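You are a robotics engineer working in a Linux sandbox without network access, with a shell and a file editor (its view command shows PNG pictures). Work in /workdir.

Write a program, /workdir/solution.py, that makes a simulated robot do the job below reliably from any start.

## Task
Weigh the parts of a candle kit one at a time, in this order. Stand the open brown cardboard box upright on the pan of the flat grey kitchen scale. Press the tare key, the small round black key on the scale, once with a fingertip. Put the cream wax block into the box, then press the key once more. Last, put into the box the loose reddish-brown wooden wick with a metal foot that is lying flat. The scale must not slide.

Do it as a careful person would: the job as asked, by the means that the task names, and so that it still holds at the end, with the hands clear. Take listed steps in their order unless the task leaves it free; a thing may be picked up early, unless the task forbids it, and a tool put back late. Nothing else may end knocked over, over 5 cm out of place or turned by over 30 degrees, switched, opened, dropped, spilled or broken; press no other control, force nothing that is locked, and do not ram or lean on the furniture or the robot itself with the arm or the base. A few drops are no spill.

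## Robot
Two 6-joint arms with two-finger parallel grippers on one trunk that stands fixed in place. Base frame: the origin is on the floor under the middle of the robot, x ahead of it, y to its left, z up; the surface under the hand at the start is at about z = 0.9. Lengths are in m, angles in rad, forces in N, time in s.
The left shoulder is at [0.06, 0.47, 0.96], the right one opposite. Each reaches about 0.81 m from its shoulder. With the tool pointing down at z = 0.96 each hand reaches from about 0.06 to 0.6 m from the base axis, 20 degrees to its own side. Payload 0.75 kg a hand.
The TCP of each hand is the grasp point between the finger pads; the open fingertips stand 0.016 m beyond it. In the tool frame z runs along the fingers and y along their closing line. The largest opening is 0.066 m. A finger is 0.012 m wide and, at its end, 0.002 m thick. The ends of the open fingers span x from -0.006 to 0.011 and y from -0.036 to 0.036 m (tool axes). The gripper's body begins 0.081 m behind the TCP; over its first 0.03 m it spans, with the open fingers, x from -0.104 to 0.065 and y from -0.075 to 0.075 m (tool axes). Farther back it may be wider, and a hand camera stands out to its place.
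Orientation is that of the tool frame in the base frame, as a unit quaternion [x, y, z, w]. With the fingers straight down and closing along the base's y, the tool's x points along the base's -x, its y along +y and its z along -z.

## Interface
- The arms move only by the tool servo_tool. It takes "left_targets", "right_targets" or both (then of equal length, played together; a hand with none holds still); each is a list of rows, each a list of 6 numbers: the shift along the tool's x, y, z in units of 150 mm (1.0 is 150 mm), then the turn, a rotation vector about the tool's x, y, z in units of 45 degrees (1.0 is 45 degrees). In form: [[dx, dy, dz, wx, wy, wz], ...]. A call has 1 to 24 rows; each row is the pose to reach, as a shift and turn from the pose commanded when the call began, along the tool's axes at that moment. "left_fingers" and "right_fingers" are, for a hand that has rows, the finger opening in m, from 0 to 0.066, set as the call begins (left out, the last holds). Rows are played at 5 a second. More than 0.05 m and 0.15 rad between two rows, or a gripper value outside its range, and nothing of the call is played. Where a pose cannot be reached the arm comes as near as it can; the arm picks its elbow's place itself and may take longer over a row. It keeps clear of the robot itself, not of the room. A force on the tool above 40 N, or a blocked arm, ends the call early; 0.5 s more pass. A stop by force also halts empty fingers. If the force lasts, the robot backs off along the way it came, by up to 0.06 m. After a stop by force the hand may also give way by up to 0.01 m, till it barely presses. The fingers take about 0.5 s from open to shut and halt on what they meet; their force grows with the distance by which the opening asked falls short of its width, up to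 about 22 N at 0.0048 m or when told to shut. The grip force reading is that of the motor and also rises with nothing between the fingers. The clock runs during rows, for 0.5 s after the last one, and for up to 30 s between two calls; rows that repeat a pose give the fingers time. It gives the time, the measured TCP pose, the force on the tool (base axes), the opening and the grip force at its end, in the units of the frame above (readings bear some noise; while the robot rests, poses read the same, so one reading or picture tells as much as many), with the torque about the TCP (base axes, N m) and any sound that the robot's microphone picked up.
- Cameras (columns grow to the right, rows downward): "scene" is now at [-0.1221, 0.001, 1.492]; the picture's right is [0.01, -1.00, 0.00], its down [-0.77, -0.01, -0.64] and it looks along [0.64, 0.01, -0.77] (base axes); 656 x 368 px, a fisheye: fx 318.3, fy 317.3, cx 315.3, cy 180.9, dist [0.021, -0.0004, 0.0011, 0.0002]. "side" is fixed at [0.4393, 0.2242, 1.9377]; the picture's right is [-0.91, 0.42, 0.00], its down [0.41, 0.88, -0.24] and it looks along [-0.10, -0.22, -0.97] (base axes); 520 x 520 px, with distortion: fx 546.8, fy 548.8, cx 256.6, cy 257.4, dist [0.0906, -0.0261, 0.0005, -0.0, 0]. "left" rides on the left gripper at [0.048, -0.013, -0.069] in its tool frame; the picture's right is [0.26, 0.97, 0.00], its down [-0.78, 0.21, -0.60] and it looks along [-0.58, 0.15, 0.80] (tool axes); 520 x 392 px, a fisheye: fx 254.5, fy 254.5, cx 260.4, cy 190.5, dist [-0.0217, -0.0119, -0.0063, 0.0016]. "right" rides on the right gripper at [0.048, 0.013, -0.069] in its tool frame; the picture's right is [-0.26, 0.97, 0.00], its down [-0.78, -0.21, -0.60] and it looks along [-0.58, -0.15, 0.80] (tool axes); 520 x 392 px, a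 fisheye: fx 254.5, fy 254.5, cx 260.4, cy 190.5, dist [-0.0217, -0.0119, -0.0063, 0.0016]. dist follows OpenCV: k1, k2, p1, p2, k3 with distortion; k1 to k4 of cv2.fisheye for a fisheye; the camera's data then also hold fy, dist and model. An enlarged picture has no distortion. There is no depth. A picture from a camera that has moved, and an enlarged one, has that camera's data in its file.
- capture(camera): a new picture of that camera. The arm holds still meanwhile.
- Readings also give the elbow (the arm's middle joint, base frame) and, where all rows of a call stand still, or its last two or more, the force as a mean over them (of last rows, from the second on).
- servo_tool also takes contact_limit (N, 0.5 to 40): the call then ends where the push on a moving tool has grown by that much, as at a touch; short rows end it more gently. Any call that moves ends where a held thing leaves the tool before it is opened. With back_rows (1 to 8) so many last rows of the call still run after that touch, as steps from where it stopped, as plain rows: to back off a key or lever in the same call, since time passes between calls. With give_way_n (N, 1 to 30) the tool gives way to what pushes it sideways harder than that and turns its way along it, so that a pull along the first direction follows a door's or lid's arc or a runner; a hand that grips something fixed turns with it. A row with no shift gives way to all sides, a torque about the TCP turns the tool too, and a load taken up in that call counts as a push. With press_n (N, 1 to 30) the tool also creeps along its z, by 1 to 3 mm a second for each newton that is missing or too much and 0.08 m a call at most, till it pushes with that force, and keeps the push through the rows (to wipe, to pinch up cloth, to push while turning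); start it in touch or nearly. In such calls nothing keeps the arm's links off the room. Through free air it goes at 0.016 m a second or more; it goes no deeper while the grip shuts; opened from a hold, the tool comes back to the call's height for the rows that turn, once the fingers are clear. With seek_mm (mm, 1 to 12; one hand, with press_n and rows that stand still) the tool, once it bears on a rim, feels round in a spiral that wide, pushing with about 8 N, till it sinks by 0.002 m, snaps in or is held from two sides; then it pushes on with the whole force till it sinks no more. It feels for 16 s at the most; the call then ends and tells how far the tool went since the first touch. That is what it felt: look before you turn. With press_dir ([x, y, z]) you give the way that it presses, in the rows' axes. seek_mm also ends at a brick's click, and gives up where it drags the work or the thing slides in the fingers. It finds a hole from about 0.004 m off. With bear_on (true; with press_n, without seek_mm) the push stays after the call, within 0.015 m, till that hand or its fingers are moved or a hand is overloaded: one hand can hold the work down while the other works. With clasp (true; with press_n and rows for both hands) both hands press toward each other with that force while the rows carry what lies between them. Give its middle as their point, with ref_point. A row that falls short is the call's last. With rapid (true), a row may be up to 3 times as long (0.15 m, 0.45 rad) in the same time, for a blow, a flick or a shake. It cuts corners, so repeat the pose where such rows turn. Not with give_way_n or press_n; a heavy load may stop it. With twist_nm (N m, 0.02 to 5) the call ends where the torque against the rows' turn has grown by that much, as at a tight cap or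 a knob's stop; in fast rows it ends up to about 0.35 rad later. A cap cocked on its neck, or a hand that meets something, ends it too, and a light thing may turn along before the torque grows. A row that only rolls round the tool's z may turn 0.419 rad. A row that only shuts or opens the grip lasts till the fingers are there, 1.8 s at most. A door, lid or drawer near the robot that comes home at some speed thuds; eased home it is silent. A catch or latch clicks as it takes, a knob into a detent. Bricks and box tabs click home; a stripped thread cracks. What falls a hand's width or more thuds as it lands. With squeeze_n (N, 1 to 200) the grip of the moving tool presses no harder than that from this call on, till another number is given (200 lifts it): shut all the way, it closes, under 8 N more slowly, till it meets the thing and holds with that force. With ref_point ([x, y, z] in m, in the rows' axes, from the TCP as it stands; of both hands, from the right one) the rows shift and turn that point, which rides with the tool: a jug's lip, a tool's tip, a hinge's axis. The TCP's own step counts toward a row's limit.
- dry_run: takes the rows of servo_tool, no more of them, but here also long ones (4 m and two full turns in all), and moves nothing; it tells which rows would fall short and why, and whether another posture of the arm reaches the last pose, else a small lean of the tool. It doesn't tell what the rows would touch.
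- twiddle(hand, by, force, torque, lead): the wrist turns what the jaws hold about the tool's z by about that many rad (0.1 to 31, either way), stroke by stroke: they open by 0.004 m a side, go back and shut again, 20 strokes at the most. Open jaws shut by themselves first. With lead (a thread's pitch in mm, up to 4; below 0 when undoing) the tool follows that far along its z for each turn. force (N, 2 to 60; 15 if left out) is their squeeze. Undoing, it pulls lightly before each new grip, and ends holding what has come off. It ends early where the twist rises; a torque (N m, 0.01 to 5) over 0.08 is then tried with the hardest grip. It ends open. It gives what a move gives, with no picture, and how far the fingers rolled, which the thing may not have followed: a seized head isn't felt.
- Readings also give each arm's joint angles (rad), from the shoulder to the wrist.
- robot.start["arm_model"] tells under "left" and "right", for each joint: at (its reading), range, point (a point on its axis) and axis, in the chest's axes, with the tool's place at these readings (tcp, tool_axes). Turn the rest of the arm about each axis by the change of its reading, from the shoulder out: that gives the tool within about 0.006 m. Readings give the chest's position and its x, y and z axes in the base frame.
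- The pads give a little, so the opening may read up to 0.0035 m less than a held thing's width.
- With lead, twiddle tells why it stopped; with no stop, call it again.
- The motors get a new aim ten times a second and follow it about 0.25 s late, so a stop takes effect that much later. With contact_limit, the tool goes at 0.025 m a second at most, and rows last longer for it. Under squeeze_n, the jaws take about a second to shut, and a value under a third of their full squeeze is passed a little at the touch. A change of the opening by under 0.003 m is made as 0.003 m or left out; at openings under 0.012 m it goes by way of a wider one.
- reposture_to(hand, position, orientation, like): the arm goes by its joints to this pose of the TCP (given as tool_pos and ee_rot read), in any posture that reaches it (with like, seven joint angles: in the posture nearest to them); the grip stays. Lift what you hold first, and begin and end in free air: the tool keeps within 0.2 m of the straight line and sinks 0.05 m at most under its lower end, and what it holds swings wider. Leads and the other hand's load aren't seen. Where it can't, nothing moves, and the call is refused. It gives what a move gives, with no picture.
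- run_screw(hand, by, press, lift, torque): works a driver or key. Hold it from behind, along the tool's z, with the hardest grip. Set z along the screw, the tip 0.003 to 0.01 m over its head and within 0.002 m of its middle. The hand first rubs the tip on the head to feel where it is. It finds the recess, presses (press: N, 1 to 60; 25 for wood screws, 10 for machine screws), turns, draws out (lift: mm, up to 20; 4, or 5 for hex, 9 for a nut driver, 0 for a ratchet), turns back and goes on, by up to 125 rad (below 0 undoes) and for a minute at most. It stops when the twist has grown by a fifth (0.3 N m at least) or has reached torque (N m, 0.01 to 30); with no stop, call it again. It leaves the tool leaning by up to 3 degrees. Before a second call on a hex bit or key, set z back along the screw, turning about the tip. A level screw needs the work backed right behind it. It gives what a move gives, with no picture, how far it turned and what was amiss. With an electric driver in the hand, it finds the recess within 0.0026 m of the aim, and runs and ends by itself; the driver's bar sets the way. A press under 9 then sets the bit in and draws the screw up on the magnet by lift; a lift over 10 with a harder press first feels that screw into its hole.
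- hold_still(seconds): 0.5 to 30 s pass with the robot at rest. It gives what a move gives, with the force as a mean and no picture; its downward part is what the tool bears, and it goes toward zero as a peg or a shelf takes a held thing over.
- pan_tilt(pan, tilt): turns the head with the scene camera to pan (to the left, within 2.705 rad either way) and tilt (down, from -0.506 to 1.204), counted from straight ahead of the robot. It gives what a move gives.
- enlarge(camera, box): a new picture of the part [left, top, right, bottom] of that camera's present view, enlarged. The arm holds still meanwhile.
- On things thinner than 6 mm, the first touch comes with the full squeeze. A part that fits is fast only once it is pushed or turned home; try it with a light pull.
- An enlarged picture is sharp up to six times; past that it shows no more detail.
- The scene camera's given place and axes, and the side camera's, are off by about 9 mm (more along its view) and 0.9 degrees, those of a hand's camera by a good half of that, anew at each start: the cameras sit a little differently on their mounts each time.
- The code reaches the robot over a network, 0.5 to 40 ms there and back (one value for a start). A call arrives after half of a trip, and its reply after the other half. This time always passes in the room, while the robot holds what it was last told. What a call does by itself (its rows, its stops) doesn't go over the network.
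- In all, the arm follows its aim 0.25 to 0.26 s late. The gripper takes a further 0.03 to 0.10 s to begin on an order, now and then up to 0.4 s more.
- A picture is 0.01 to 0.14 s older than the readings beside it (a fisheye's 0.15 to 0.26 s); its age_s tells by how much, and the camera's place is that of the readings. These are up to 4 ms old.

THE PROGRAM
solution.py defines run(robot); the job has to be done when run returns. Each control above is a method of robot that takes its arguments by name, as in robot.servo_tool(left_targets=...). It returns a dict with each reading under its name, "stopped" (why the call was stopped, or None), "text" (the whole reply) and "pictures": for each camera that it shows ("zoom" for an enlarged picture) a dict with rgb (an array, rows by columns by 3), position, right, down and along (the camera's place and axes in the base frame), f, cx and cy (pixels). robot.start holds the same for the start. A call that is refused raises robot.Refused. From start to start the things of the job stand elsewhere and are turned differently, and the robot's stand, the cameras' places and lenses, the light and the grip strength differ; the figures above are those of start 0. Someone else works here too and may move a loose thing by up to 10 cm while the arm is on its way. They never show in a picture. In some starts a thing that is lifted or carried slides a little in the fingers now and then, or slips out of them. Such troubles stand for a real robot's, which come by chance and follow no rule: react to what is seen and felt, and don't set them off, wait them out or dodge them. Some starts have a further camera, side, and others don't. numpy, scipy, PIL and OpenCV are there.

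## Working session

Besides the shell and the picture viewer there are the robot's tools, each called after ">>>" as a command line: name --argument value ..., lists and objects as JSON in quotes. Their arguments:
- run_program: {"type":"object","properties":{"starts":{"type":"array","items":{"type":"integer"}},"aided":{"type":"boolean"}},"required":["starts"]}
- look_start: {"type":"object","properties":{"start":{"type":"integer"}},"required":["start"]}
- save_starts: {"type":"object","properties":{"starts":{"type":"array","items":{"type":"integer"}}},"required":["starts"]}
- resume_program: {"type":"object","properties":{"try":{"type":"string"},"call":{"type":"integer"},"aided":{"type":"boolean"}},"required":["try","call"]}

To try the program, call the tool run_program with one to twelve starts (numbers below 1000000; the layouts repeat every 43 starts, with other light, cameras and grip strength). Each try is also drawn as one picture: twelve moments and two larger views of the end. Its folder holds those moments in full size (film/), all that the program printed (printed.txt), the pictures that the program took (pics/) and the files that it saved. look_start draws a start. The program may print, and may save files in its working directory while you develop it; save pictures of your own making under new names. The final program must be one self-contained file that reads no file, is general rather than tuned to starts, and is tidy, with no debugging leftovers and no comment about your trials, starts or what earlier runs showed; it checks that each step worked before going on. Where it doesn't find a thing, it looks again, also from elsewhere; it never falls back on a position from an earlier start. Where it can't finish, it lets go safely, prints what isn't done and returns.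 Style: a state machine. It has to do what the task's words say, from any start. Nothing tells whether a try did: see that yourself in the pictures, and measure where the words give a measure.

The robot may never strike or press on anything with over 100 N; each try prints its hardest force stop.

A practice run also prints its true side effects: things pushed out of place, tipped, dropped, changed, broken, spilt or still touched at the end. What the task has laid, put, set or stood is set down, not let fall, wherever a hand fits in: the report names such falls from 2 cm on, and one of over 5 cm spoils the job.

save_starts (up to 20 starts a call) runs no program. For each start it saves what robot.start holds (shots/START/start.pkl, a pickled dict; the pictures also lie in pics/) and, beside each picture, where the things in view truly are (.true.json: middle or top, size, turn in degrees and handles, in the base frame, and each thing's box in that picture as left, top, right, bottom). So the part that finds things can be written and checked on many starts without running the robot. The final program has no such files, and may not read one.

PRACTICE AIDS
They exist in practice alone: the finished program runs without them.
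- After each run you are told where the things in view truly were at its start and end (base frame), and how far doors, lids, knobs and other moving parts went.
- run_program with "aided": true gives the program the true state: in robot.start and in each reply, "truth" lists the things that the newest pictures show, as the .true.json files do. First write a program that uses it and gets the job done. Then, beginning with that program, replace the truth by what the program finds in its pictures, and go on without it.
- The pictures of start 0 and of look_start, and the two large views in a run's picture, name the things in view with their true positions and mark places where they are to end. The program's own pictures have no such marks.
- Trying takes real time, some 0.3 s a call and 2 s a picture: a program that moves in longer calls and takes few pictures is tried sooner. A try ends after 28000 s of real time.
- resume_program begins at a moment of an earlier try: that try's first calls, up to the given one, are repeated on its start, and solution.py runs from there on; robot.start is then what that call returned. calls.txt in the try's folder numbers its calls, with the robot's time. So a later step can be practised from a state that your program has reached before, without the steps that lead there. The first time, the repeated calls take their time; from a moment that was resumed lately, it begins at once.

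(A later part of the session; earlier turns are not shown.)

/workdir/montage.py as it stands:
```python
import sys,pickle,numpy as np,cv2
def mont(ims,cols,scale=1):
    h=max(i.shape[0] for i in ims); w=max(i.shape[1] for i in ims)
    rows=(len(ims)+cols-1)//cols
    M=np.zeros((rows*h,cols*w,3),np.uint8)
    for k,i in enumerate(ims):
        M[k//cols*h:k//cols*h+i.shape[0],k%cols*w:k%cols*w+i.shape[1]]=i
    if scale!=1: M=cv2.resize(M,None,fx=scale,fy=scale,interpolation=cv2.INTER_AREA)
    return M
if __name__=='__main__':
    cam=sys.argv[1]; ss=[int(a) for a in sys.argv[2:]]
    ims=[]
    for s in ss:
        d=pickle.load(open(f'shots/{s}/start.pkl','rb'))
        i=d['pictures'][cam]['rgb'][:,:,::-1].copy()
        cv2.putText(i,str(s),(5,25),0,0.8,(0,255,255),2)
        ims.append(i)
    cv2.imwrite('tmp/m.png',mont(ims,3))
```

```bash
cd /workdir && cat dev/p4_planner.py
```

```text
# ---------------------------------------------------------------- planning

EASY, IMPOSSIBLE = 14.0, 45.0


def search(cost, ranges, start=None):
    """Differential evolution on islands around the best of many random draws, or around a start."""
    rng = np.random.default_rng(0)
    low, high = np.array(ranges, float).T
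    if start is None:
        draws = rng.uniform(low, high, (5000, len(low)))
        seeds, spread, stages = draws[np.argsort(cost(draws.T))[:24]], 0.1, ((24, 14), (8, 20), (2, 40))
    else:
        seeds, spread, stages = np.array([start]), 0.025, ((1, 30),)
    size = 18 if start is None else 36
    flocks = np.clip(seeds[:, None] + spread * (high - low) * rng.normal(size=(len(seeds), size, len(low))), low, high)
    flocks[:, 0] = seeds

    def rate(members):
        return cost(members.reshape(-1, len(low)).T).reshape(members.shape[:2])

    scores = rate(flocks)
    for islands, generations in stages:
        kept = np.argsort(scores.min(1))[:islands]
        flocks, scores, rows = flocks[kept], scores[kept], np.arange(islands)[:, None]
        for _ in range(generations):
            leaders = flocks[rows, np.argsort(scores, 1)[:, rng.integers(0, 4, size)]]
            one, other = (flocks[rows, rng.integers(0, size, (islands, size))] for _ in range(2))
            trials = flocks + rng.uniform(0.4, 1.0, (islands, size, 1)) * (leaders - flocks + one - other)
            trials = np.clip(np.where(rng.random(flocks.shape) < 0.85, trials, flocks), low, high)
            results = rate(trials)
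            flocks, scores = np.where((results < scores)[..., None], trials, flocks), np.minimum(results, scores)
    return flocks[np.unravel_index(scores.argmin(), scores.shape)]


def tightness(gap, wanted, least):
    """The cost of a gap: none from the wanted width on, and steep below the least."""
    return 4 * np.minimum(over(wanted - gap) / (wanted - least), 1) ** 2 + 4000 * over(least - gap)


class Stroke:
    """A working pose of the tool, and the straight way out of it."""

    def __init__(self, pose, out):
        self.pose, self.out = pose, out

    def at(self, share):
        return moved(self.pose, self.out * share)

    def along(self, *shares):
        return np.stack([self.at(share) for share in shares])


def way_out(poses, lean, rise):
    """A shift that gains so much height and keeps between the fingers of the tool, leaning from the steepest way."""
    closing = poses[..., :3, 1]
    steepest = unit([0, 0, 1] - closing * closing[..., 2:])
    direction = steepest + np.tan(lean)[..., None] * np.cross(closing, steepest)
    return direction * (rise / np.maximum(direction[..., 2], 0.3))[..., None]


class Plan:
    """The best parameters for build(planner, parameters), which gives a cost and the plan's parts by name."""

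    def __init__(self, planner, build, ranges, start=None):
        self.arm, self.build, self.ranges = planner.arm, build, ranges
        self.parameters = search(lambda p: build(planner, p)[0], ranges, start)
        self.cost, parts = build(planner, self.parameters)
        self.__dict__.update(parts)

    def refined(self, planner):
        """The same plan, fitted to what is known by now."""
        return Plan(planner, self.build, self.ranges, self.parameters)


class Planner:
    """Finds strokes and routes for one arm among the things on the map."""
    # Which way round (and which wall), place along the thing, tilt, bank and skew of the tool, lean of the way out.
    GRIPS = {"box": [(0, 7.99), (-0.045, 0.045), (-1.0, 1.0), (0, 0), (0, 0), (-0.8, 0.8)],
             "wax": [(0, 1.99), (-0.02, 0.02), (-1.0, 1.0), (-0.35, 0.35), (-0.35, 0.35), (-0.8, 0.8)],
             "wick": [(0, 1.99), (-0.05, -0.005), (-0.9, 0.9), (0, 0), (0, 0), (-0.8, 0.8)]}
    # Place, height over what lies below, yaw, slope and bank of the thing, lean of the way out.
    RELEASES = {"box": [(-0.004, 0.004), (-0.004, 0.004), (0, 0), (0, 3.99), (-0.1, 0.1), (-0.1, 0.1), (-0.8, 0.8)],
                "wax": [(-0.03, 0.03), (-0.03, 0.03), (0, 0.03), (-3.6, 3.6), (-0.8, 0.8), (-0.5, 0.5), (-0.8, 0.8)],
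                "wick": [(-0.02, 0.02), (-0.02, 0.02), (0, 0.04), (-3.6, 3.6), (-0.7, 0.7), (-0.8, 0.8), (-0.8, 0.8)]}
    SPOTS = [(0.28, 0.62), (-0.55, 0.4), (0, 0), (-3.6, 3.6), (-0.15, 0.15), (-0.15, 0.15), (-0.8, 0.8)]

    def __init__(self, world, clutter, arm):
        self.map, self.clutter, self.arm, self.things = world, clutter, arm, world.things()

    def others(self, *names):
        return [thing for name, thing in self.things.items() if name not in names]

    def bearing(self, position):
        return math.atan2(*(position - self.arm.chain.shoulder)[1::-1])

    def effort(self, poses):
        """The cost of poses (stacked along the first axis) for coming near the ends of the arm's reach."""
        chain, side = self.arm.chain, self.arm.side
        angles = self.map.angles_for(side, poses)
        spare = chain.spare_reach(self.map.uncorrected(side, poses)).min(0)
        beyond = (over(angles - chain.HIGH) + over(chain.LOW - angles)).sum(-1).max(0)
        return (np.minimum(over(0.022 - spare) / 0.012, 1) ** 2 + 5000 * over(0.009 - spare) + 400 * beyond
                + 100 * (np.ptp(angles[..., 5], axis=0) > 3) + 0.03 * angles[0][..., 5] ** 2)

    def crowding(self, poses, opening, things, wanted):
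        """The cost of poses (stacked along the first axis) for bringing the hand near the things or the bench."""
        body, fingers = self.arm.body, finger_points(opening)
        gap = np.minimum(clearance(poses, fingers, things), clearance(poses, body, things) - 0.001).min(0)
        return tightness(gap, wanted, 0.002) + tightness(lowest(poses[0], body) - TABLE, 0.03, 0.014)

    def intrusion(self, poses, opening):
        """The cost of poses for bringing the hand where other things may stand."""
        depth = self.clutter.depth(poses, np.r_[self.arm.body[::3], finger_points(opening + 0.01)[::5]])
        return 5 * np.tanh(depth / 0.05)

    # -- taking

    def take_opening(self, name):
        return min(OPEN, self.map.shapes[name].width + (0.036 if name == "box" else 0.024))

    def release_opening(self, name):
        return self.map.shapes[name].width + (0.024 if name == "box" else 0.005)

    def grasp(self, name, pose, p):
        """A grip on a thing at rest: its cost as such, its stroke, and the tool's pose in the held thing's frame."""
        way, along, tilt, bank, skew, lean = p
        shape = self.map.shapes[name]
        hand = turn("y", tilt) @ turn("z", np.floor(way) * math.pi) @ DOWN @ shift(*-PINCH)
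        cost = (tilt / 0.8) ** 2 + (bank / 0.12) ** 2 + (skew / 0.12) ** 2 + 0.6 * lean ** 2
        if name == "box":
            spot = turn("z", np.floor(way / 2) * math.pi / 2) @ shift(along, (BOX_SIDE - BOX_WALL) / 2, BOX_HEIGHT - 0.02)
            own = [Thing(shape, np.eye(4))]
            cost += (along / 0.028) ** 2 + tightness(clearance(spot @ hand, self.arm.body, own), 0.015, 0.005)
            cost += tightness(clearance(spot @ hand, finger_points(self.take_opening(name)), own), 0.012, 0.005)
        else:
            spot = shift(along, 0, 0.001)
            tips = finger_points(self.take_opening(name))
            sunk = lowest(pose, shape.points) - lowest(pose @ spot @ turn("z", skew) @ turn("x", bank) @ hand, tips)
            spot = spot @ shift(z=over(sunk + 0.004) if name == "wax" else sunk)
            cost += (along / 0.018) ** 2 if name == "wax" else ((along + 0.04) / 0.025) ** 2
        tool = pose @ spot @ turn("z", skew) @ turn("x", bank) @ hand
        cost += tightness(lowest(tool, self.arm.body) - TABLE, 0.03, 0.014)
        return cost, Stroke(tool, way_out(tool, lean, 0.055 if name == "box" else 0.05)), spot @ hand

    def take(self, name, pose, p):
        """As grasp, with the cost of getting there."""
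        cost, stroke, grip = self.grasp(name, pose, p)
        poses, opening = stroke.along(0, 0.4, 1), self.take_opening(name)
        cost += self.effort(poses[::2]) + self.crowding(poses, opening, self.others(name), 0.009)
        cost += self.intrusion(stroke.pose, opening)
        lifted = moved(pose, 0.3 * stroke.out)
        cost += tightness(clearance(lifted, self.map.shapes[name].points, self.others(name)), 0.005, 0.0)
        return cost, stroke, grip

    # -- putting

    def release(self, name, grip, thing, clear, lean, obstacles):
        """The cost and stroke of letting a thing go at a pose, having come down from where it clears a height."""
        points, tool = self.map.shapes[name].points, thing @ grip
        stroke = Stroke(tool, way_out(tool, lean, np.maximum(clear - lowest(thing, points), 0.04)))
        poses = stroke.along(0, 0.2, 0.45, 0.7, 1)
        cost = self.effort(poses[::4]) + self.crowding(poses[:4], self.release_opening(name), obstacles, 0.009)
        return cost + 0.6 * lean ** 2, stroke

    def lying(self, name, floor, p):
        """A thing's pose over a floor (a pose), and the pose in which it would come to rest there."""
        x, y, gap, yaw, slope, bank = p[:6]
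        shape = self.map.shapes[name]
        attitude = turn("z", yaw) @ turn("y", slope) @ turn("x", bank) @ make_pose(shape.rest[:3, :3], 0)
        return (floor @ shift(x, y, gap - lowest(attitude, shape.points)) @ attitude,
                floor @ shift(x, y) @ turn("z", yaw) @ shape.rest)

    def box_goal(self):
        """Where the box is to stand: squarely on the pan, a little away from the key."""
        return self.things["scale"].pose @ shift(*PAN_MIDDLE) @ shift(-0.002, 0.002)

    def put_on_pan(self, grip, p):
        x, y, gap, quarter, slope, bank, lean = p
        thing, rest = self.lying("box", self.box_goal(), (x, y, gap, np.floor(quarter) * math.pi / 2, slope, bank))
        cost, stroke = self.release("box", grip, thing, TABLE + SCALE_SIZE[2] + 0.04, lean, self.others("box"))
        cost += (x * x + y * y) / 0.003 ** 2 + (slope ** 2 + bank ** 2) / 0.04 ** 2
        return cost + self.intrusion(stroke.pose, 0.02), dict(put=stroke, rest=rest)

    def put_in_box(self, name, grip, p):
        x, y, gap, yaw, slope, bank, lean = p
        box, points = self.things["box"], self.map.shapes[name].points
        thing, rest = self.lying(name, box.pose @ shift(z=BOX_WALL), p)
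        obstacles = [box]
        if name == "wick" and "wax" in self.things:
            wax = self.things["wax"]
            obstacles.append(wax)
            top, placed = highest(wax.pose, wax.shape.points), apply(thing, points)
            beside = wax.shape.distance(apply(inv(wax.pose), placed * [1, 1, 0] + [0, 0, wax.pose[2, 3]]))
            lift = (over(top + gap[..., None] - placed[..., 2]) * np.clip(1.5 - beside / 0.006, 0, 1)).max(-1)
            carried = np.clip(0.4 - beside[..., np.abs(points[:, 0] + 0.03) < 0.012].min(-1) / 0.02, 0, 1)
            thing = moved(thing, lift[..., None] * [0, 0, 1])
            rest = moved(rest, (carried * (top - rest[..., 2, 3]))[..., None] * [0, 0, 1])
        fall = thing[..., 2, 3] - rest[..., 2, 3]
        cost, stroke = self.release(name, grip, thing, box.pose[2, 3] + BOX_HEIGHT + 0.015, lean, obstacles)
        way = stroke.along(0, 0.25, 0.5, 0.75) @ inv(grip)
        cost += tightness(clearance(way, points, [box]).min(0), 0.009, 0.002)
        cost += 2 * (fall / 0.02) ** 2 + 500 * over(fall, 0.016) + 3000 * over(fall, 0.036)
        cost += (x * x + y * y) / 0.03 ** 2 + (bank / 0.5) ** 2 + 0.5 * (slope / 0.7) ** 2
        return cost, dict(put=stroke, rest=rest, fall=fall)

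    def put(self, name, grip, p):
        return self.put_on_pan(grip, p) if name == "box" else self.put_in_box(name, grip, p)

    def put_aside(self, name, grip, p, second_arm, second_grip):
        """A place on the bare bench from which another grip can take the thing on."""
        points = self.map.shapes[name].points
        thing, rest = self.lying(name, shift(z=TABLE), p)
        cost, stroke = self.release(name, grip, thing, TABLE + 0.05, p[6], self.others(name))
        cost += tightness(clearance(rest, points, self.others(name)), 0.05, 0.02) + (p[4] ** 2 + p[5] ** 2) / 0.08 ** 2
        cost += tightness(self.clutter.lookup(self.clutter.room, apply(rest, points)).min(-1), 0.06, 0.03)
        cost += self.intrusion(stroke.pose, self.release_opening(name))
        second_grip = [np.broadcast_to(value, cost.shape) for value in second_grip]
        return cost + Planner(self.map, self.clutter, second_arm).take(name, rest, second_grip)[0], dict(put=stroke, rest=rest)

    # -- whole plans

    def destination(self, name, onward):
        """How to rate a release, and its ranges: at the thing's goal, or aside for an onward plan."""
        if onward is None:
            return lambda planner, grip, p: planner.put(name, grip, p), self.RELEASES[name]
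        return lambda planner, grip, p: planner.put_aside(name, grip, p, onward.arm, onward.parameters[:6]), self.SPOTS

    def plan_move(self, name, onward=None):
        """One grip that takes a thing from where it lies to its destination."""
        put, ranges = self.destination(name, onward)

        def build(planner, p):
            cost, stroke, grip = planner.take(name, planner.things[name].pose, p[:6])
            more, parts = put(planner, grip, p[6:])
            return cost + more, dict(parts, take=stroke, onward=onward)

        return Plan(self, build, self.GRIPS[name] + ranges)

    def plan_onward(self, name):
        """The best grip for bringing a thing to its goal, if the thing could lie anywhere."""
        def build(planner, p):
            cost, _, grip = planner.grasp(name, shift(z=TABLE) @ planner.map.shapes[name].rest, p[:6])
            more, parts = planner.put(name, grip, p[6:])
            return cost + more, parts

        return Plan(self, build, self.GRIPS[name] + self.RELEASES[name])

    def plan_put(self, name, onward):
        """The release of a thing as it now sits in the hand."""
        put, ranges = self.destination(name, onward)
        return Plan(self, lambda planner, p: put(planner, inv(planner.map.anchored(name)), p), ranges)

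    def plan_press(self):
        """Shut fingers, with their lowest corner on the middle of the key."""
        tip = np.concatenate([finger_corners(0.0, side, [FINGERTIP[2]]) for side in (-1, 1)])

        def build(planner, p):
            azimuth, tilt, roll, way, lean = p
            key = apply(planner.things["scale"].pose, KEY_TOP)
            bearing = planner.bearing(key)
            pose = leaning(bearing + azimuth, tilt, bearing + roll)
            ends = apply(pose, tip)
            weights = np.exp(-(ends[..., 2:] - ends[..., 2:].min(-2, keepdims=True)) / 0.001)
            contact = (ends * weights).sum(-2) / weights.sum(-2)
            contact[..., 2] = ends[..., 2].min(-1)
            pose = moved(pose, key - contact)
            stroke = Stroke(moved(pose, [0, 0, 0.008]), 0.085 * slant(bearing + way, lean))
            poses = np.concatenate([moved(pose, [0, 0, -0.004])[None], stroke.along(0, 0.3, 0.6, 1)])
            cost = planner.effort(poses) + planner.crowding(poses, 0.0, planner.others("scale"), 0.016)
            cost += tightness(clearance(pose, planner.arm.body, [planner.things["scale"]]), 0.02, 0.008)
            cost += planner.intrusion(pose, 0.0) + planner.hidden(stroke.at(0.3), key)
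            return cost + (tilt / 0.7) ** 2 + 0.3 * lean ** 2, dict(press=stroke, on_key=pose)

        return Plan(self, build, [(-2, 2), (0, 1.05), (-3.1, 3.1), (-2, 2), (0, 1.0)])

    def hidden(self, poses, point):
        """The cost of a point being out of the hand camera's sight: off its picture, or behind fingers or box."""
        eyes = poses @ self.arm.camera
        seen = apply(inv(eyes), np.asarray(point)[None])[..., 0, :]
        right, down = np.arctan2(seen[..., 0], seen[..., 2]), np.arctan2(seen[..., 1], seen[..., 2])
        off = over(np.abs(right), 0.6) + over(-down, 0.58) + over(down, -0.26)
        line = np.linspace(eyes[..., :3, 3], np.broadcast_to(point, eyes.shape[:-2] + (3,)), 20)[:-1]
        box = apply(inv(self.things["box"].pose), line)
        blocked = over(0.006 - cuboid_distance(box, [BOX_SIDE, BOX_SIDE, BOX_HEIGHT], [0, 0, BOX_HEIGHT / 2]).min(0))
        return np.minimum(10 * off + 300 * blocked, 3.0)

    # -- routes

    def raised(self, pose, rise, pull=0.0):
        """The joint angles for a pose that is lifted, and drawn in by pull or as far as the reach demands."""
        inward = -slant(self.bearing(pose[:3, 3]) + math.pi, math.pi / 2)
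        poses = moved(pose, [0, 0, rise] + np.arange(pull, 0.3, 0.005)[:, None] * inward)
        spare = self.arm.chain.spare_reach(self.map.uncorrected(self.arm.side, poses))
        angles = self.map.angles_for(self.arm.side, poses[np.argmax(spare > 0.012)])
        return np.clip(angles, self.arm.chain.LOW, self.arm.chain.HIGH)

    def route(self, goal, load):
        """Joint angles to pass on the way to the goal's, so that the hand and its load (points) keep clear."""
        side, points = self.arm.side, np.r_[self.arm.body[::2], finger_points(self.arm.opening)[::3], load]
        detours = [[angles] + [self.raised(self.map.tool(side, angles), rise, pull)
                               for rise in (0.03, 0.07, 0.12) for pull in (0.0, 0.08)] for angles in (self.arm.angles, goal)]
        routes = np.array([[self.arm.angles, first, second, goal] for first in detours[0] for second in detours[1]])
        legs = [np.linspace(routes[:, k], routes[:, k + 1], count) for k, count in enumerate((5, 24, 5))]
        poses = self.map.tool(side, np.concatenate(legs))
        steps = norm(np.diff(poses[..., :3, 3], axis=0), axis=-1) + 0.1 * norm(np.diff(poses[..., :3, 0], axis=0), axis=-1)
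        gap = np.minimum(clearance(poses, points, self.others()), lowest(poses, points) - TABLE)
        risk = (over(0.035 - gap) / 0.012) ** 3 + 4 * np.tanh(self.clutter.depth(poses, points) / 0.04)
        return routes[(steps * (1 + (risk[1:] + risk[:-1]))).sum(0).argmin(), 1:]
```

```bash
cd /workdir && cat dev/p6_job.py
```

```text
# ---------------------------------------------------------------- the job

class State(Enum):
    SURVEY = auto()
    NEXT_STEP = auto()
    APPROACH = auto()
    GRASP = auto()
    CARRY = auto()
    SET_DOWN = auto()
    CHECK_PLACE = auto()
    TARE = auto()
    RECOVER = auto()
    FINISH = auto()
    GIVE_UP = auto()
    END = auto()


class Job:
    STEPS = ["box", "tare", "wax", "tare", "wick"]
    FOUND = sigmas([5, 5, 0.3], [0.3, 0.3, 4])
    FAST, SLOW = 0.035, 0.008

    def __init__(self, robot):
        self.robot = robot
        self.arms = {side: Arm(robot, side) for side in ("left", "right")}
        self.map = Map(self.arms)
        self.steps = list(self.STEPS)
        self.clutter = self.overview = self.plan = self.onward = None

    def run(self):
        state = State.SURVEY
        while state is not State.END:
            trace("==", state.name, self.steps[:1])  # DEBUG
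            try:
                state = getattr(self, state.name.lower())()
            except Setback as setback:
                print(setback)
                state = State.END

    # -- looking

    def capture(self, camera):
        return View(self.robot.capture(camera=camera)["pictures"][camera], camera)

    def enlarge(self, whole, points, margin=12):
        """An enlarged picture of the part of a camera's view that shows the points."""
        pixels = self.map.pixels(whole, points)
        low, high = pixels.min(0), pixels.max(0)
        half = np.maximum((high - low) / 2 + margin, 45)
        middle = np.clip((low + high) / 2, 20, whole.size - 20)
        box = np.r_[np.maximum(middle - half, 0), np.minimum(middle + half, whole.size)].astype(int).tolist()
        return View(self.robot.enlarge(camera=whole.camera, box=box)["pictures"]["zoom"], whole.camera)

    def close_up(self, name):
        return self.enlarge(self.overview, apply(self.map.pose(name), self.map.shapes[name].points))

    def bench_view(self, middle=(0.53, -0.1), size=(0.5, 1.0)):
        return self.enlarge(self.overview, corners([*size, 0], [*middle, TABLE]), 0)

    def ground(self, position):
        return TABLE

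    def find(self, name, view):
        """Enters the thing on the map where it best fits a picture. Returns whether it fits anywhere."""
        best, quality = None, 0.6
        for thing in candidates(view, self.map.camera(view), name, self.ground)[:4]:
            trial = self.map.copy()
            trial.place(name, thing, self.FOUND)
            close = self.enlarge(self.overview, apply(thing.pose, thing.shape.points)) if view.camera == "scene" else view
            share = trial.observe(close, name) - 0.1 * SHAPES[name].index(thing.shape)
            if share > quality:
                best, quality = trial, share
            if quality > 0.8:
                break
        trace("find", name, round(quality, 2), best is not None)  # DEBUG
        self.map = best or self.map
        return best is not None

    def sight(self, arm, name):
        """Looks at a resting thing from the head and from the hand, and follows it if it has been moved."""
        from_head, from_hand = self.close_up(name), self.capture(arm.side)
        if not self.map.observe(from_head, name) and not self.find(name, self.bench_view()):
            self.map.loosen(name, sigmas([15, 15, 0], [0, 0, 4]))
        self.map.observe(from_hand, "fingers")
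        if not self.map.observe(from_hand, name) and not self.find(name, from_hand):
            raise Setback(f"the {name} is not where it was")
        self.landmarks(from_hand, name)
        return from_hand

    def landmarks(self, view, besides):
        for name in self.map.things():
            if name != besides:
                self.map.observe(view, name)

    def sight_held(self, arm, name):
        """Measures how a thing sits in the hand."""
        from_head, from_hand = self.close_up(name), self.capture(arm.side)
        self.map.loosen(name, sigmas([3, 1, 3], [3, 5, 3]))
        self.landmarks(from_hand, name)
        seen = [self.map.observe(view, name) for view in (from_hand, from_head)]
        if not any(seen):
            raise Setback(f"the {name} is not in the hand")

    # -- moving

    def planner(self, arm):
        return Planner(self.map, self.clutter, arm)

    def held(self, arm):
        return next((name for name in self.map.anchors if self.map.holders[name] == arm.side), None)

    def travel(self, arm, angles):
        name = self.held(arm)
        load = apply(self.map.anchored(name), self.map.shapes[name].points) if name else np.zeros((0, 3))
        arm.follow(self.planner(arm).route(angles, load), self.FAST)

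    def glide(self, arm, pose, pace=None, **options):
        """Takes the tool to a pose in a straight line."""
        start = self.map.tool(arm.side)
        change = np.r_[pose[:3, 3] - start[:3, 3], Rotation.from_matrix(pose[:3, :3] @ start[:3, :3].T).as_rotvec()]
        count = 1 + int(norm(change[:3]) / 0.012)
        line = nudged(start, np.linspace(0, 1, count + 1)[1:, None] * change)
        arm.follow(self.map.angles_for(arm.side, line), pace or self.SLOW, **options)
        miss = self.map.tool(arm.side)[:3, 3] - pose[:3, 3]
        trace("  glide", round(norm(change[:3]) * 1000), "miss", miss * 1000)  # DEBUG
        return miss

    def park(self, arm):
        angles = arm.chain.inverse(shift(0.25, math.copysign(0.5, arm.chain.shoulder[1]), 1.2) @ DOWN)
        if norm(angles - arm.angles) > 0.1:
            self.travel(arm, angles) if self.clutter else arm.follow([angles], self.FAST)

    def use(self, arm):
        for other in self.arms.values():
            if other is not arm:
                self.park(other)

    def refine(self):
        self.plan = self.plan.refined(self.planner(self.plan.arm))
        trace("  refined", describe(self.plan))  # DEBUG
        return self.plan

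    # -- states

    def survey(self):
        for arm in self.arms.values():
            self.park(arm)
        self.robot.pan_tilt(pan=-0.08, tilt=0.72)
        self.overview = self.capture("scene")
        view = self.bench_view()
        for name in ("scale", "box", "wax", "wick"):
            if not self.find(name, view):
                raise Setback(f"the {name} was not found")
        self.clutter = Clutter(view, self.map.camera(view), self.map.things().values())
        return State.NEXT_STEP

    def next_step(self):
        if not self.steps:
            return State.FINISH
        return State.TARE if self.steps[0] == "tare" else State.APPROACH

    def choose_move(self, name):
        def best(make):
            return min((make(self.planner(arm)) for arm in self.arms.values()), key=lambda plan: plan.cost)

        plan = best(lambda planner: planner.plan_move(name))
        if plan.cost > EASY:
            onward = best(lambda planner: planner.plan_onward(name))
            if onward.cost + 4 < plan.cost:
                relay = best(lambda planner: planner.plan_move(name, onward))
                plan = relay if max(onward.cost, relay.cost) + 3 < plan.cost else plan
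        trace("  plan", describe(plan))  # DEBUG
        return plan

    def approach(self):
        name = self.steps[0]
        self.plan = self.choose_move(name)
        arm = self.plan.arm
        self.use(arm)
        arm.grip(self.planner(arm).take_opening(name))
        self.travel(arm, self.planner(arm).raised(self.plan.take.at(1), 0.06))
        before = self.map.pose(name)
        self.sight(arm, name)
        if norm((self.map.pose(name) - before)[:3, 3]) > 0.02:
            return State.APPROACH
        return State.GRASP

    def grasp(self):
        name, arm = self.steps[0], self.plan.arm
        self.travel(arm, self.map.angles_for(arm.side, self.refine().take.at(1)))
        self.sight(arm, name)
        self.glide(arm, self.refine().take.at(1))
        self.glide(arm, self.plan.take.at(0.5))
        self.glide(arm, self.plan.take.at(0))
        arm.grip(0.0)
        trace("  width", arm.opening, arm.reply[arm.side + "_gripper_force"])  # DEBUG
        self.map.place(name, Thing(self.map.shapes[name], inv(self.map.tool(arm.side)) @ self.map.pose(name)), sigmas(2, 3), arm.side)
        self.glide(arm, self.plan.take.at(1))
        self.onward = self.plan.onward
        return State.CARRY

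    def carry(self):
        name, arm = self.steps[0], self.plan.arm
        self.sight_held(arm, name)
        self.plan = self.planner(arm).plan_put(name, self.onward)
        trace("  put", describe(self.plan))  # DEBUG
        self.travel(arm, self.planner(arm).raised(self.plan.put.at(1), 0.01))
        self.sight_held(arm, name)
        return State.SET_DOWN

    def set_down(self):
        name, arm = self.steps[0], self.plan.arm
        self.glide(arm, self.refine().put.at(1))
        self.glide(arm, self.plan.put.at(0.75))
        self.sight_held(arm, name)
        self.glide(arm, self.refine().put.at(0.35))
        self.glide(arm, self.plan.put.at(0))
        self.capture(arm.side)  # DEBUG
        arm.grip(self.planner(arm).release_opening(name))
        floor = 0.3 if name == "box" or self.onward else 1.5
        self.map.place(name, Thing(self.map.shapes[name], self.plan.rest), sigmas([6, 6, floor], [floor, floor, 8]))
        self.glide(arm, self.plan.put.at(1))
        return State.CHECK_PLACE

    def check_place(self):
        name, arm = self.steps[0], self.plan.arm
        view = self.capture(arm.side)
        self.map.observe(view, name)
        self.map.observe(self.close_up(name), name)
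        if not self.onward:
            self.steps.pop(0)
        return State.NEXT_STEP

    def tare(self):
        self.plan = min((self.planner(arm).plan_press() for arm in self.arms.values()), key=lambda plan: plan.cost)
        trace("  plan", describe(self.plan))  # DEBUG
        arm = self.plan.arm
        self.use(arm)
        self.travel(arm, self.planner(arm).raised(self.plan.press.at(1), 0.06))
        self.sight(arm, "box")
        arm.grip(0.0)
        self.travel(arm, self.map.angles_for(arm.side, self.refine().press.at(1)))
        self.landmarks(self.capture(arm.side), None)
        self.glide(arm, self.refine().press.at(0.3))
        view = self.capture(arm.side)
        self.landmarks(view, None)
        display = apply(self.map.pose("scale"), corners([*DISPLAY_SIZE, 0], DISPLAY_MIDDLE))
        self.enlarge(view, display)
        self.glide(arm, self.refine().press.at(0))
        self.glide(arm, moved(self.plan.on_key, [0, 0, 0.003]), relax=False)
        q = arm.angles.copy()
        for depth in np.arange(0.002, -0.0061, -0.001):
            q2 = self.map.angles_for(arm.side, moved(self.plan.on_key, [0, 0, depth]))
            arm.play(np.tile(arm.aim + q2 - q, (2, 1))); q = q2
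            r = arm.reply
            trace("   depth", round(depth * 1000), (self.map.tool(arm.side) - self.plan.on_key)[:3, 3] * 1000, r[arm.side + "_wrist_force"], [l for l in r["text"].split("\n") if ":" not in l or "sound" in l or "hear" in l], [t["now"] for t in self.robot.capture(camera=arm.side).get("truth", []) if "tare" in t["name"]])
        self.glide(arm, self.plan.press.at(0), free=False)
        self.glide(arm, self.plan.press.at(0.3))
        self.enlarge(self.capture(arm.side), display)
        self.glide(arm, self.plan.press.at(1))
        self.steps.pop(0)
        return State.NEXT_STEP

    def finish(self):
        for arm in self.arms.values():
            self.park(arm)
        self.close_up("scale")
        return State.END


def run(robot):
    robot = spy(robot)  # DEBUG
    Job(robot).run()
```

View /workdir/runs/008_start87/film.png

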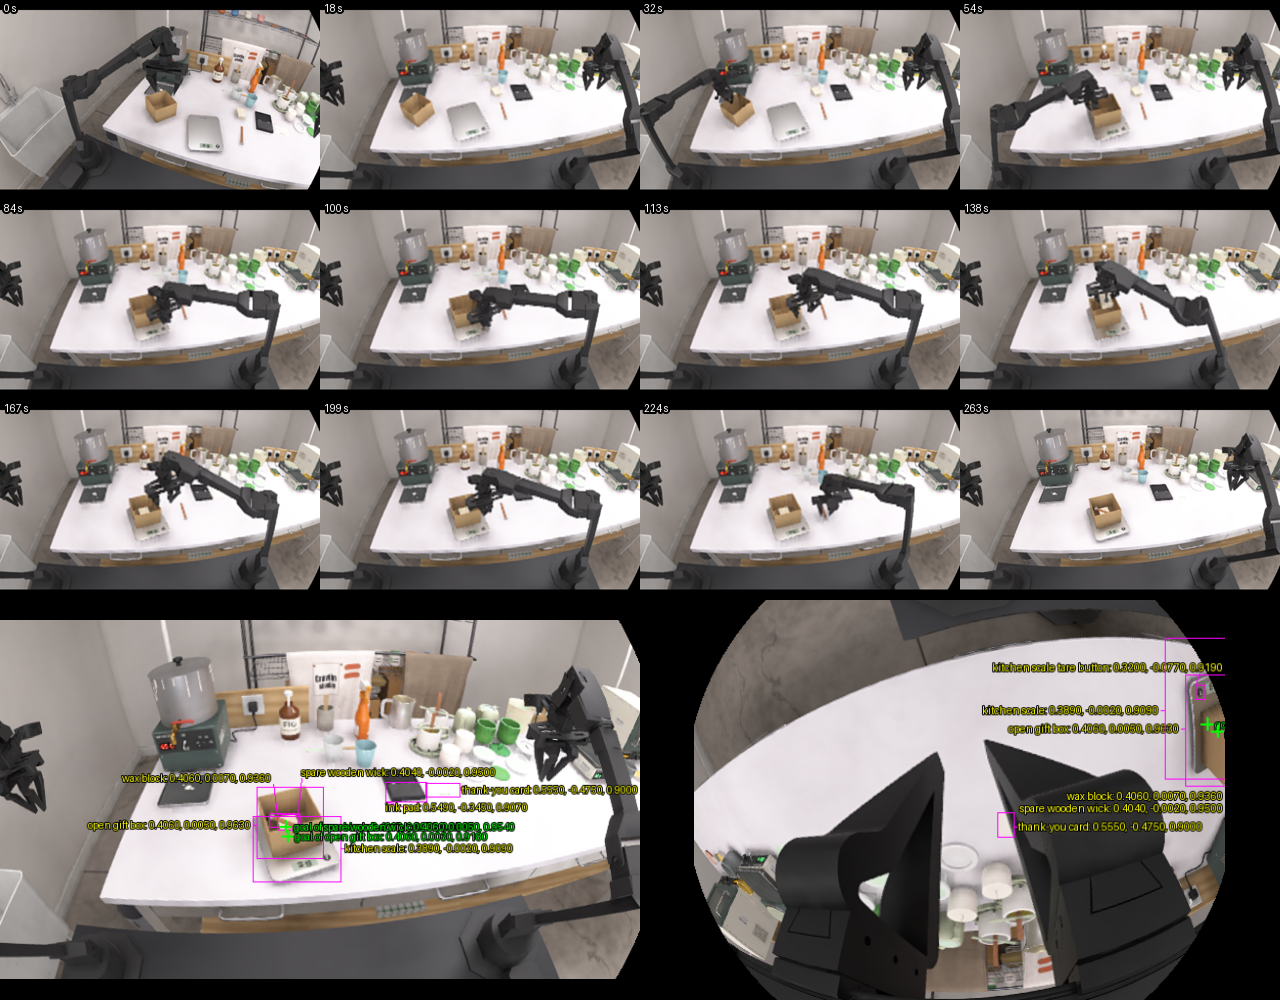

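```bash
cd /workdir && ls runs/008_start87 runs/008_start87/pics | head -100; cat m.py; sed -n 1,30p runs/008_start87/calls.txt
```

```text
runs/008_start87:
calls.txt
film
film.png
pics
printed.txt
solution.py
trace.txt

runs/008_start87/pics:
000_left.json
000_left.png
000_right.json
000_right.png
000_scene.json
000_scene.png
000_side.json
000_side.png
005_scene.json
005_scene.png
006_zoom.json
006_zoom.png
007_zoom.json
007_zoom.png
008_zoom.json
008_zoom.png
009_zoom.json
009_zoom.png
010_zoom.json
010_zoom.png
014_zoom.json
014_zoom.png
015_left.json
015_left.png
018_zoom.json
018_zoom.png
019_left.json
019_left.png
026_zoom.json
026_zoom.png
027_left.json
027_left.png
030_zoom.json
030_zoom.png
031_left.json
031_left.png
034_zoom.json
034_zoom.png
035_left.json
035_left.png
040_left.json
040_left.png
043_left.json
043_left.png
044_zoom.json
044_zoom.png
048_zoom.json
048_zoom.png
049_right.json
049_right.png
053_right.json
053_right.png
056_right.json
056_right.png
057_zoom.json
057_zoom.png
062_right.json
062_right.png
064_right.json
064_right.png
066_right.json
066_right.png
068_right.json
068_right.png
070_right.json
070_right.png
073_right.json
073_right.png
075_right.json
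075_right.png
077_right.json
077_right.png
079_right.json
079_right.png
083_right.json
083_right.png
084_zoom.json
084_zoom.png
090_zoom.json
090_zoom.png
091_right.json
091_right.png
094_zoom.json
094_zoom.png
095_right.json
095_right.png
102_zoom.json
102_zoom.png
103_right.json
103_right.png
import sys,cv2
from montage import mont
cols=int(sys.argv[1]); sc=float(sys.argv[2])
ims=[]
for f in sys.argv[3:]:
    i=cv2.imread(f); cv2.putText(i,f.split('/')[-1][:-4],(5,20),0,0.6,(0,200,255),2); ims.append(i)
cv2.imwrite('tmp/m.png',mont(ims,cols,sc))
1 3.9 s servo_tool
2 6.2 s servo_tool
3 7.6 s pan_tilt
4 7.6 s capture
5 7.6 s enlarge
6 7.7 s enlarge
7 7.9 s enlarge
8 8.1 s enlarge
9 8.2 s enlarge
10 17.8 s servo_tool
11 21.8 s servo_tool
12 21.8 s enlarge
13 21.9 s capture
14 24.7 s servo_tool
15 24.7 s enlarge
16 24.7 s capture
17 26.8 s servo_tool
18 29.5 s servo_tool
19 32.3 s servo_tool
20 33.8 s servo_tool
21 37.1 s servo_tool
22 37.1 s enlarge
23 37.2 s capture
24 43.2 s servo_tool
25 43.2 s enlarge
26 43.2 s capture
27 45.8 s servo_tool
28 48.2 s servo_tool
29 48.2 s enlarge
30 48.2 s capture
```

```bash
cd /workdir && ls runs/008_start87/pics/*zoom.png | tr '\n' ' ' && python3 m.py 4 0.45 runs/008_start87/pics/057_zoom.png runs/008_start87/pics/084_zoom.png $(ls runs/008_start87/pics/*zoom.png | tail -14)
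```

```text
runs/008_start87/pics/006_zoom.png runs/008_start87/pics/007_zoom.png runs/008_start87/pics/008_zoom.png runs/008_start87/pics/009_zoom.png runs/008_start87/pics/010_zoom.png runs/008_start87/pics/014_zoom.png runs/008_start87/pics/018_zoom.png runs/008_start87/pics/026_zoom.png runs/008_start87/pics/030_zoom.png runs/008_start87/pics/034_zoom.png runs/008_start87/pics/044_zoom.png runs/008_start87/pics/048_zoom.png runs/008_start87/pics/057_zoom.png runs/008_start87/pics/084_zoom.png runs/008_start87/pics/090_zoom.png runs/008_start87/pics/094_zoom.png runs/008_start87/pics/102_zoom.png runs/008_start87/pics/106_zoom.png runs/008_start87/pics/110_zoom.png runs/008_start87/pics/120_zoom.png runs/008_start87/pics/123_zoom.png runs/008_start87/pics/130_zoom.png runs/008_start87/pics/156_zoom.png runs/008_start87/pics/163_zoom.png runs/008_start87/pics/166_zoom.png runs/008_start87/pics/174_zoom.png runs/008_start87/pics/179_zoom.png runs/008_start87/pics/183_zoom.png runs/008_start87/pics/192_zoom.png runs/008_start87/pics/194_zoom.png 
```

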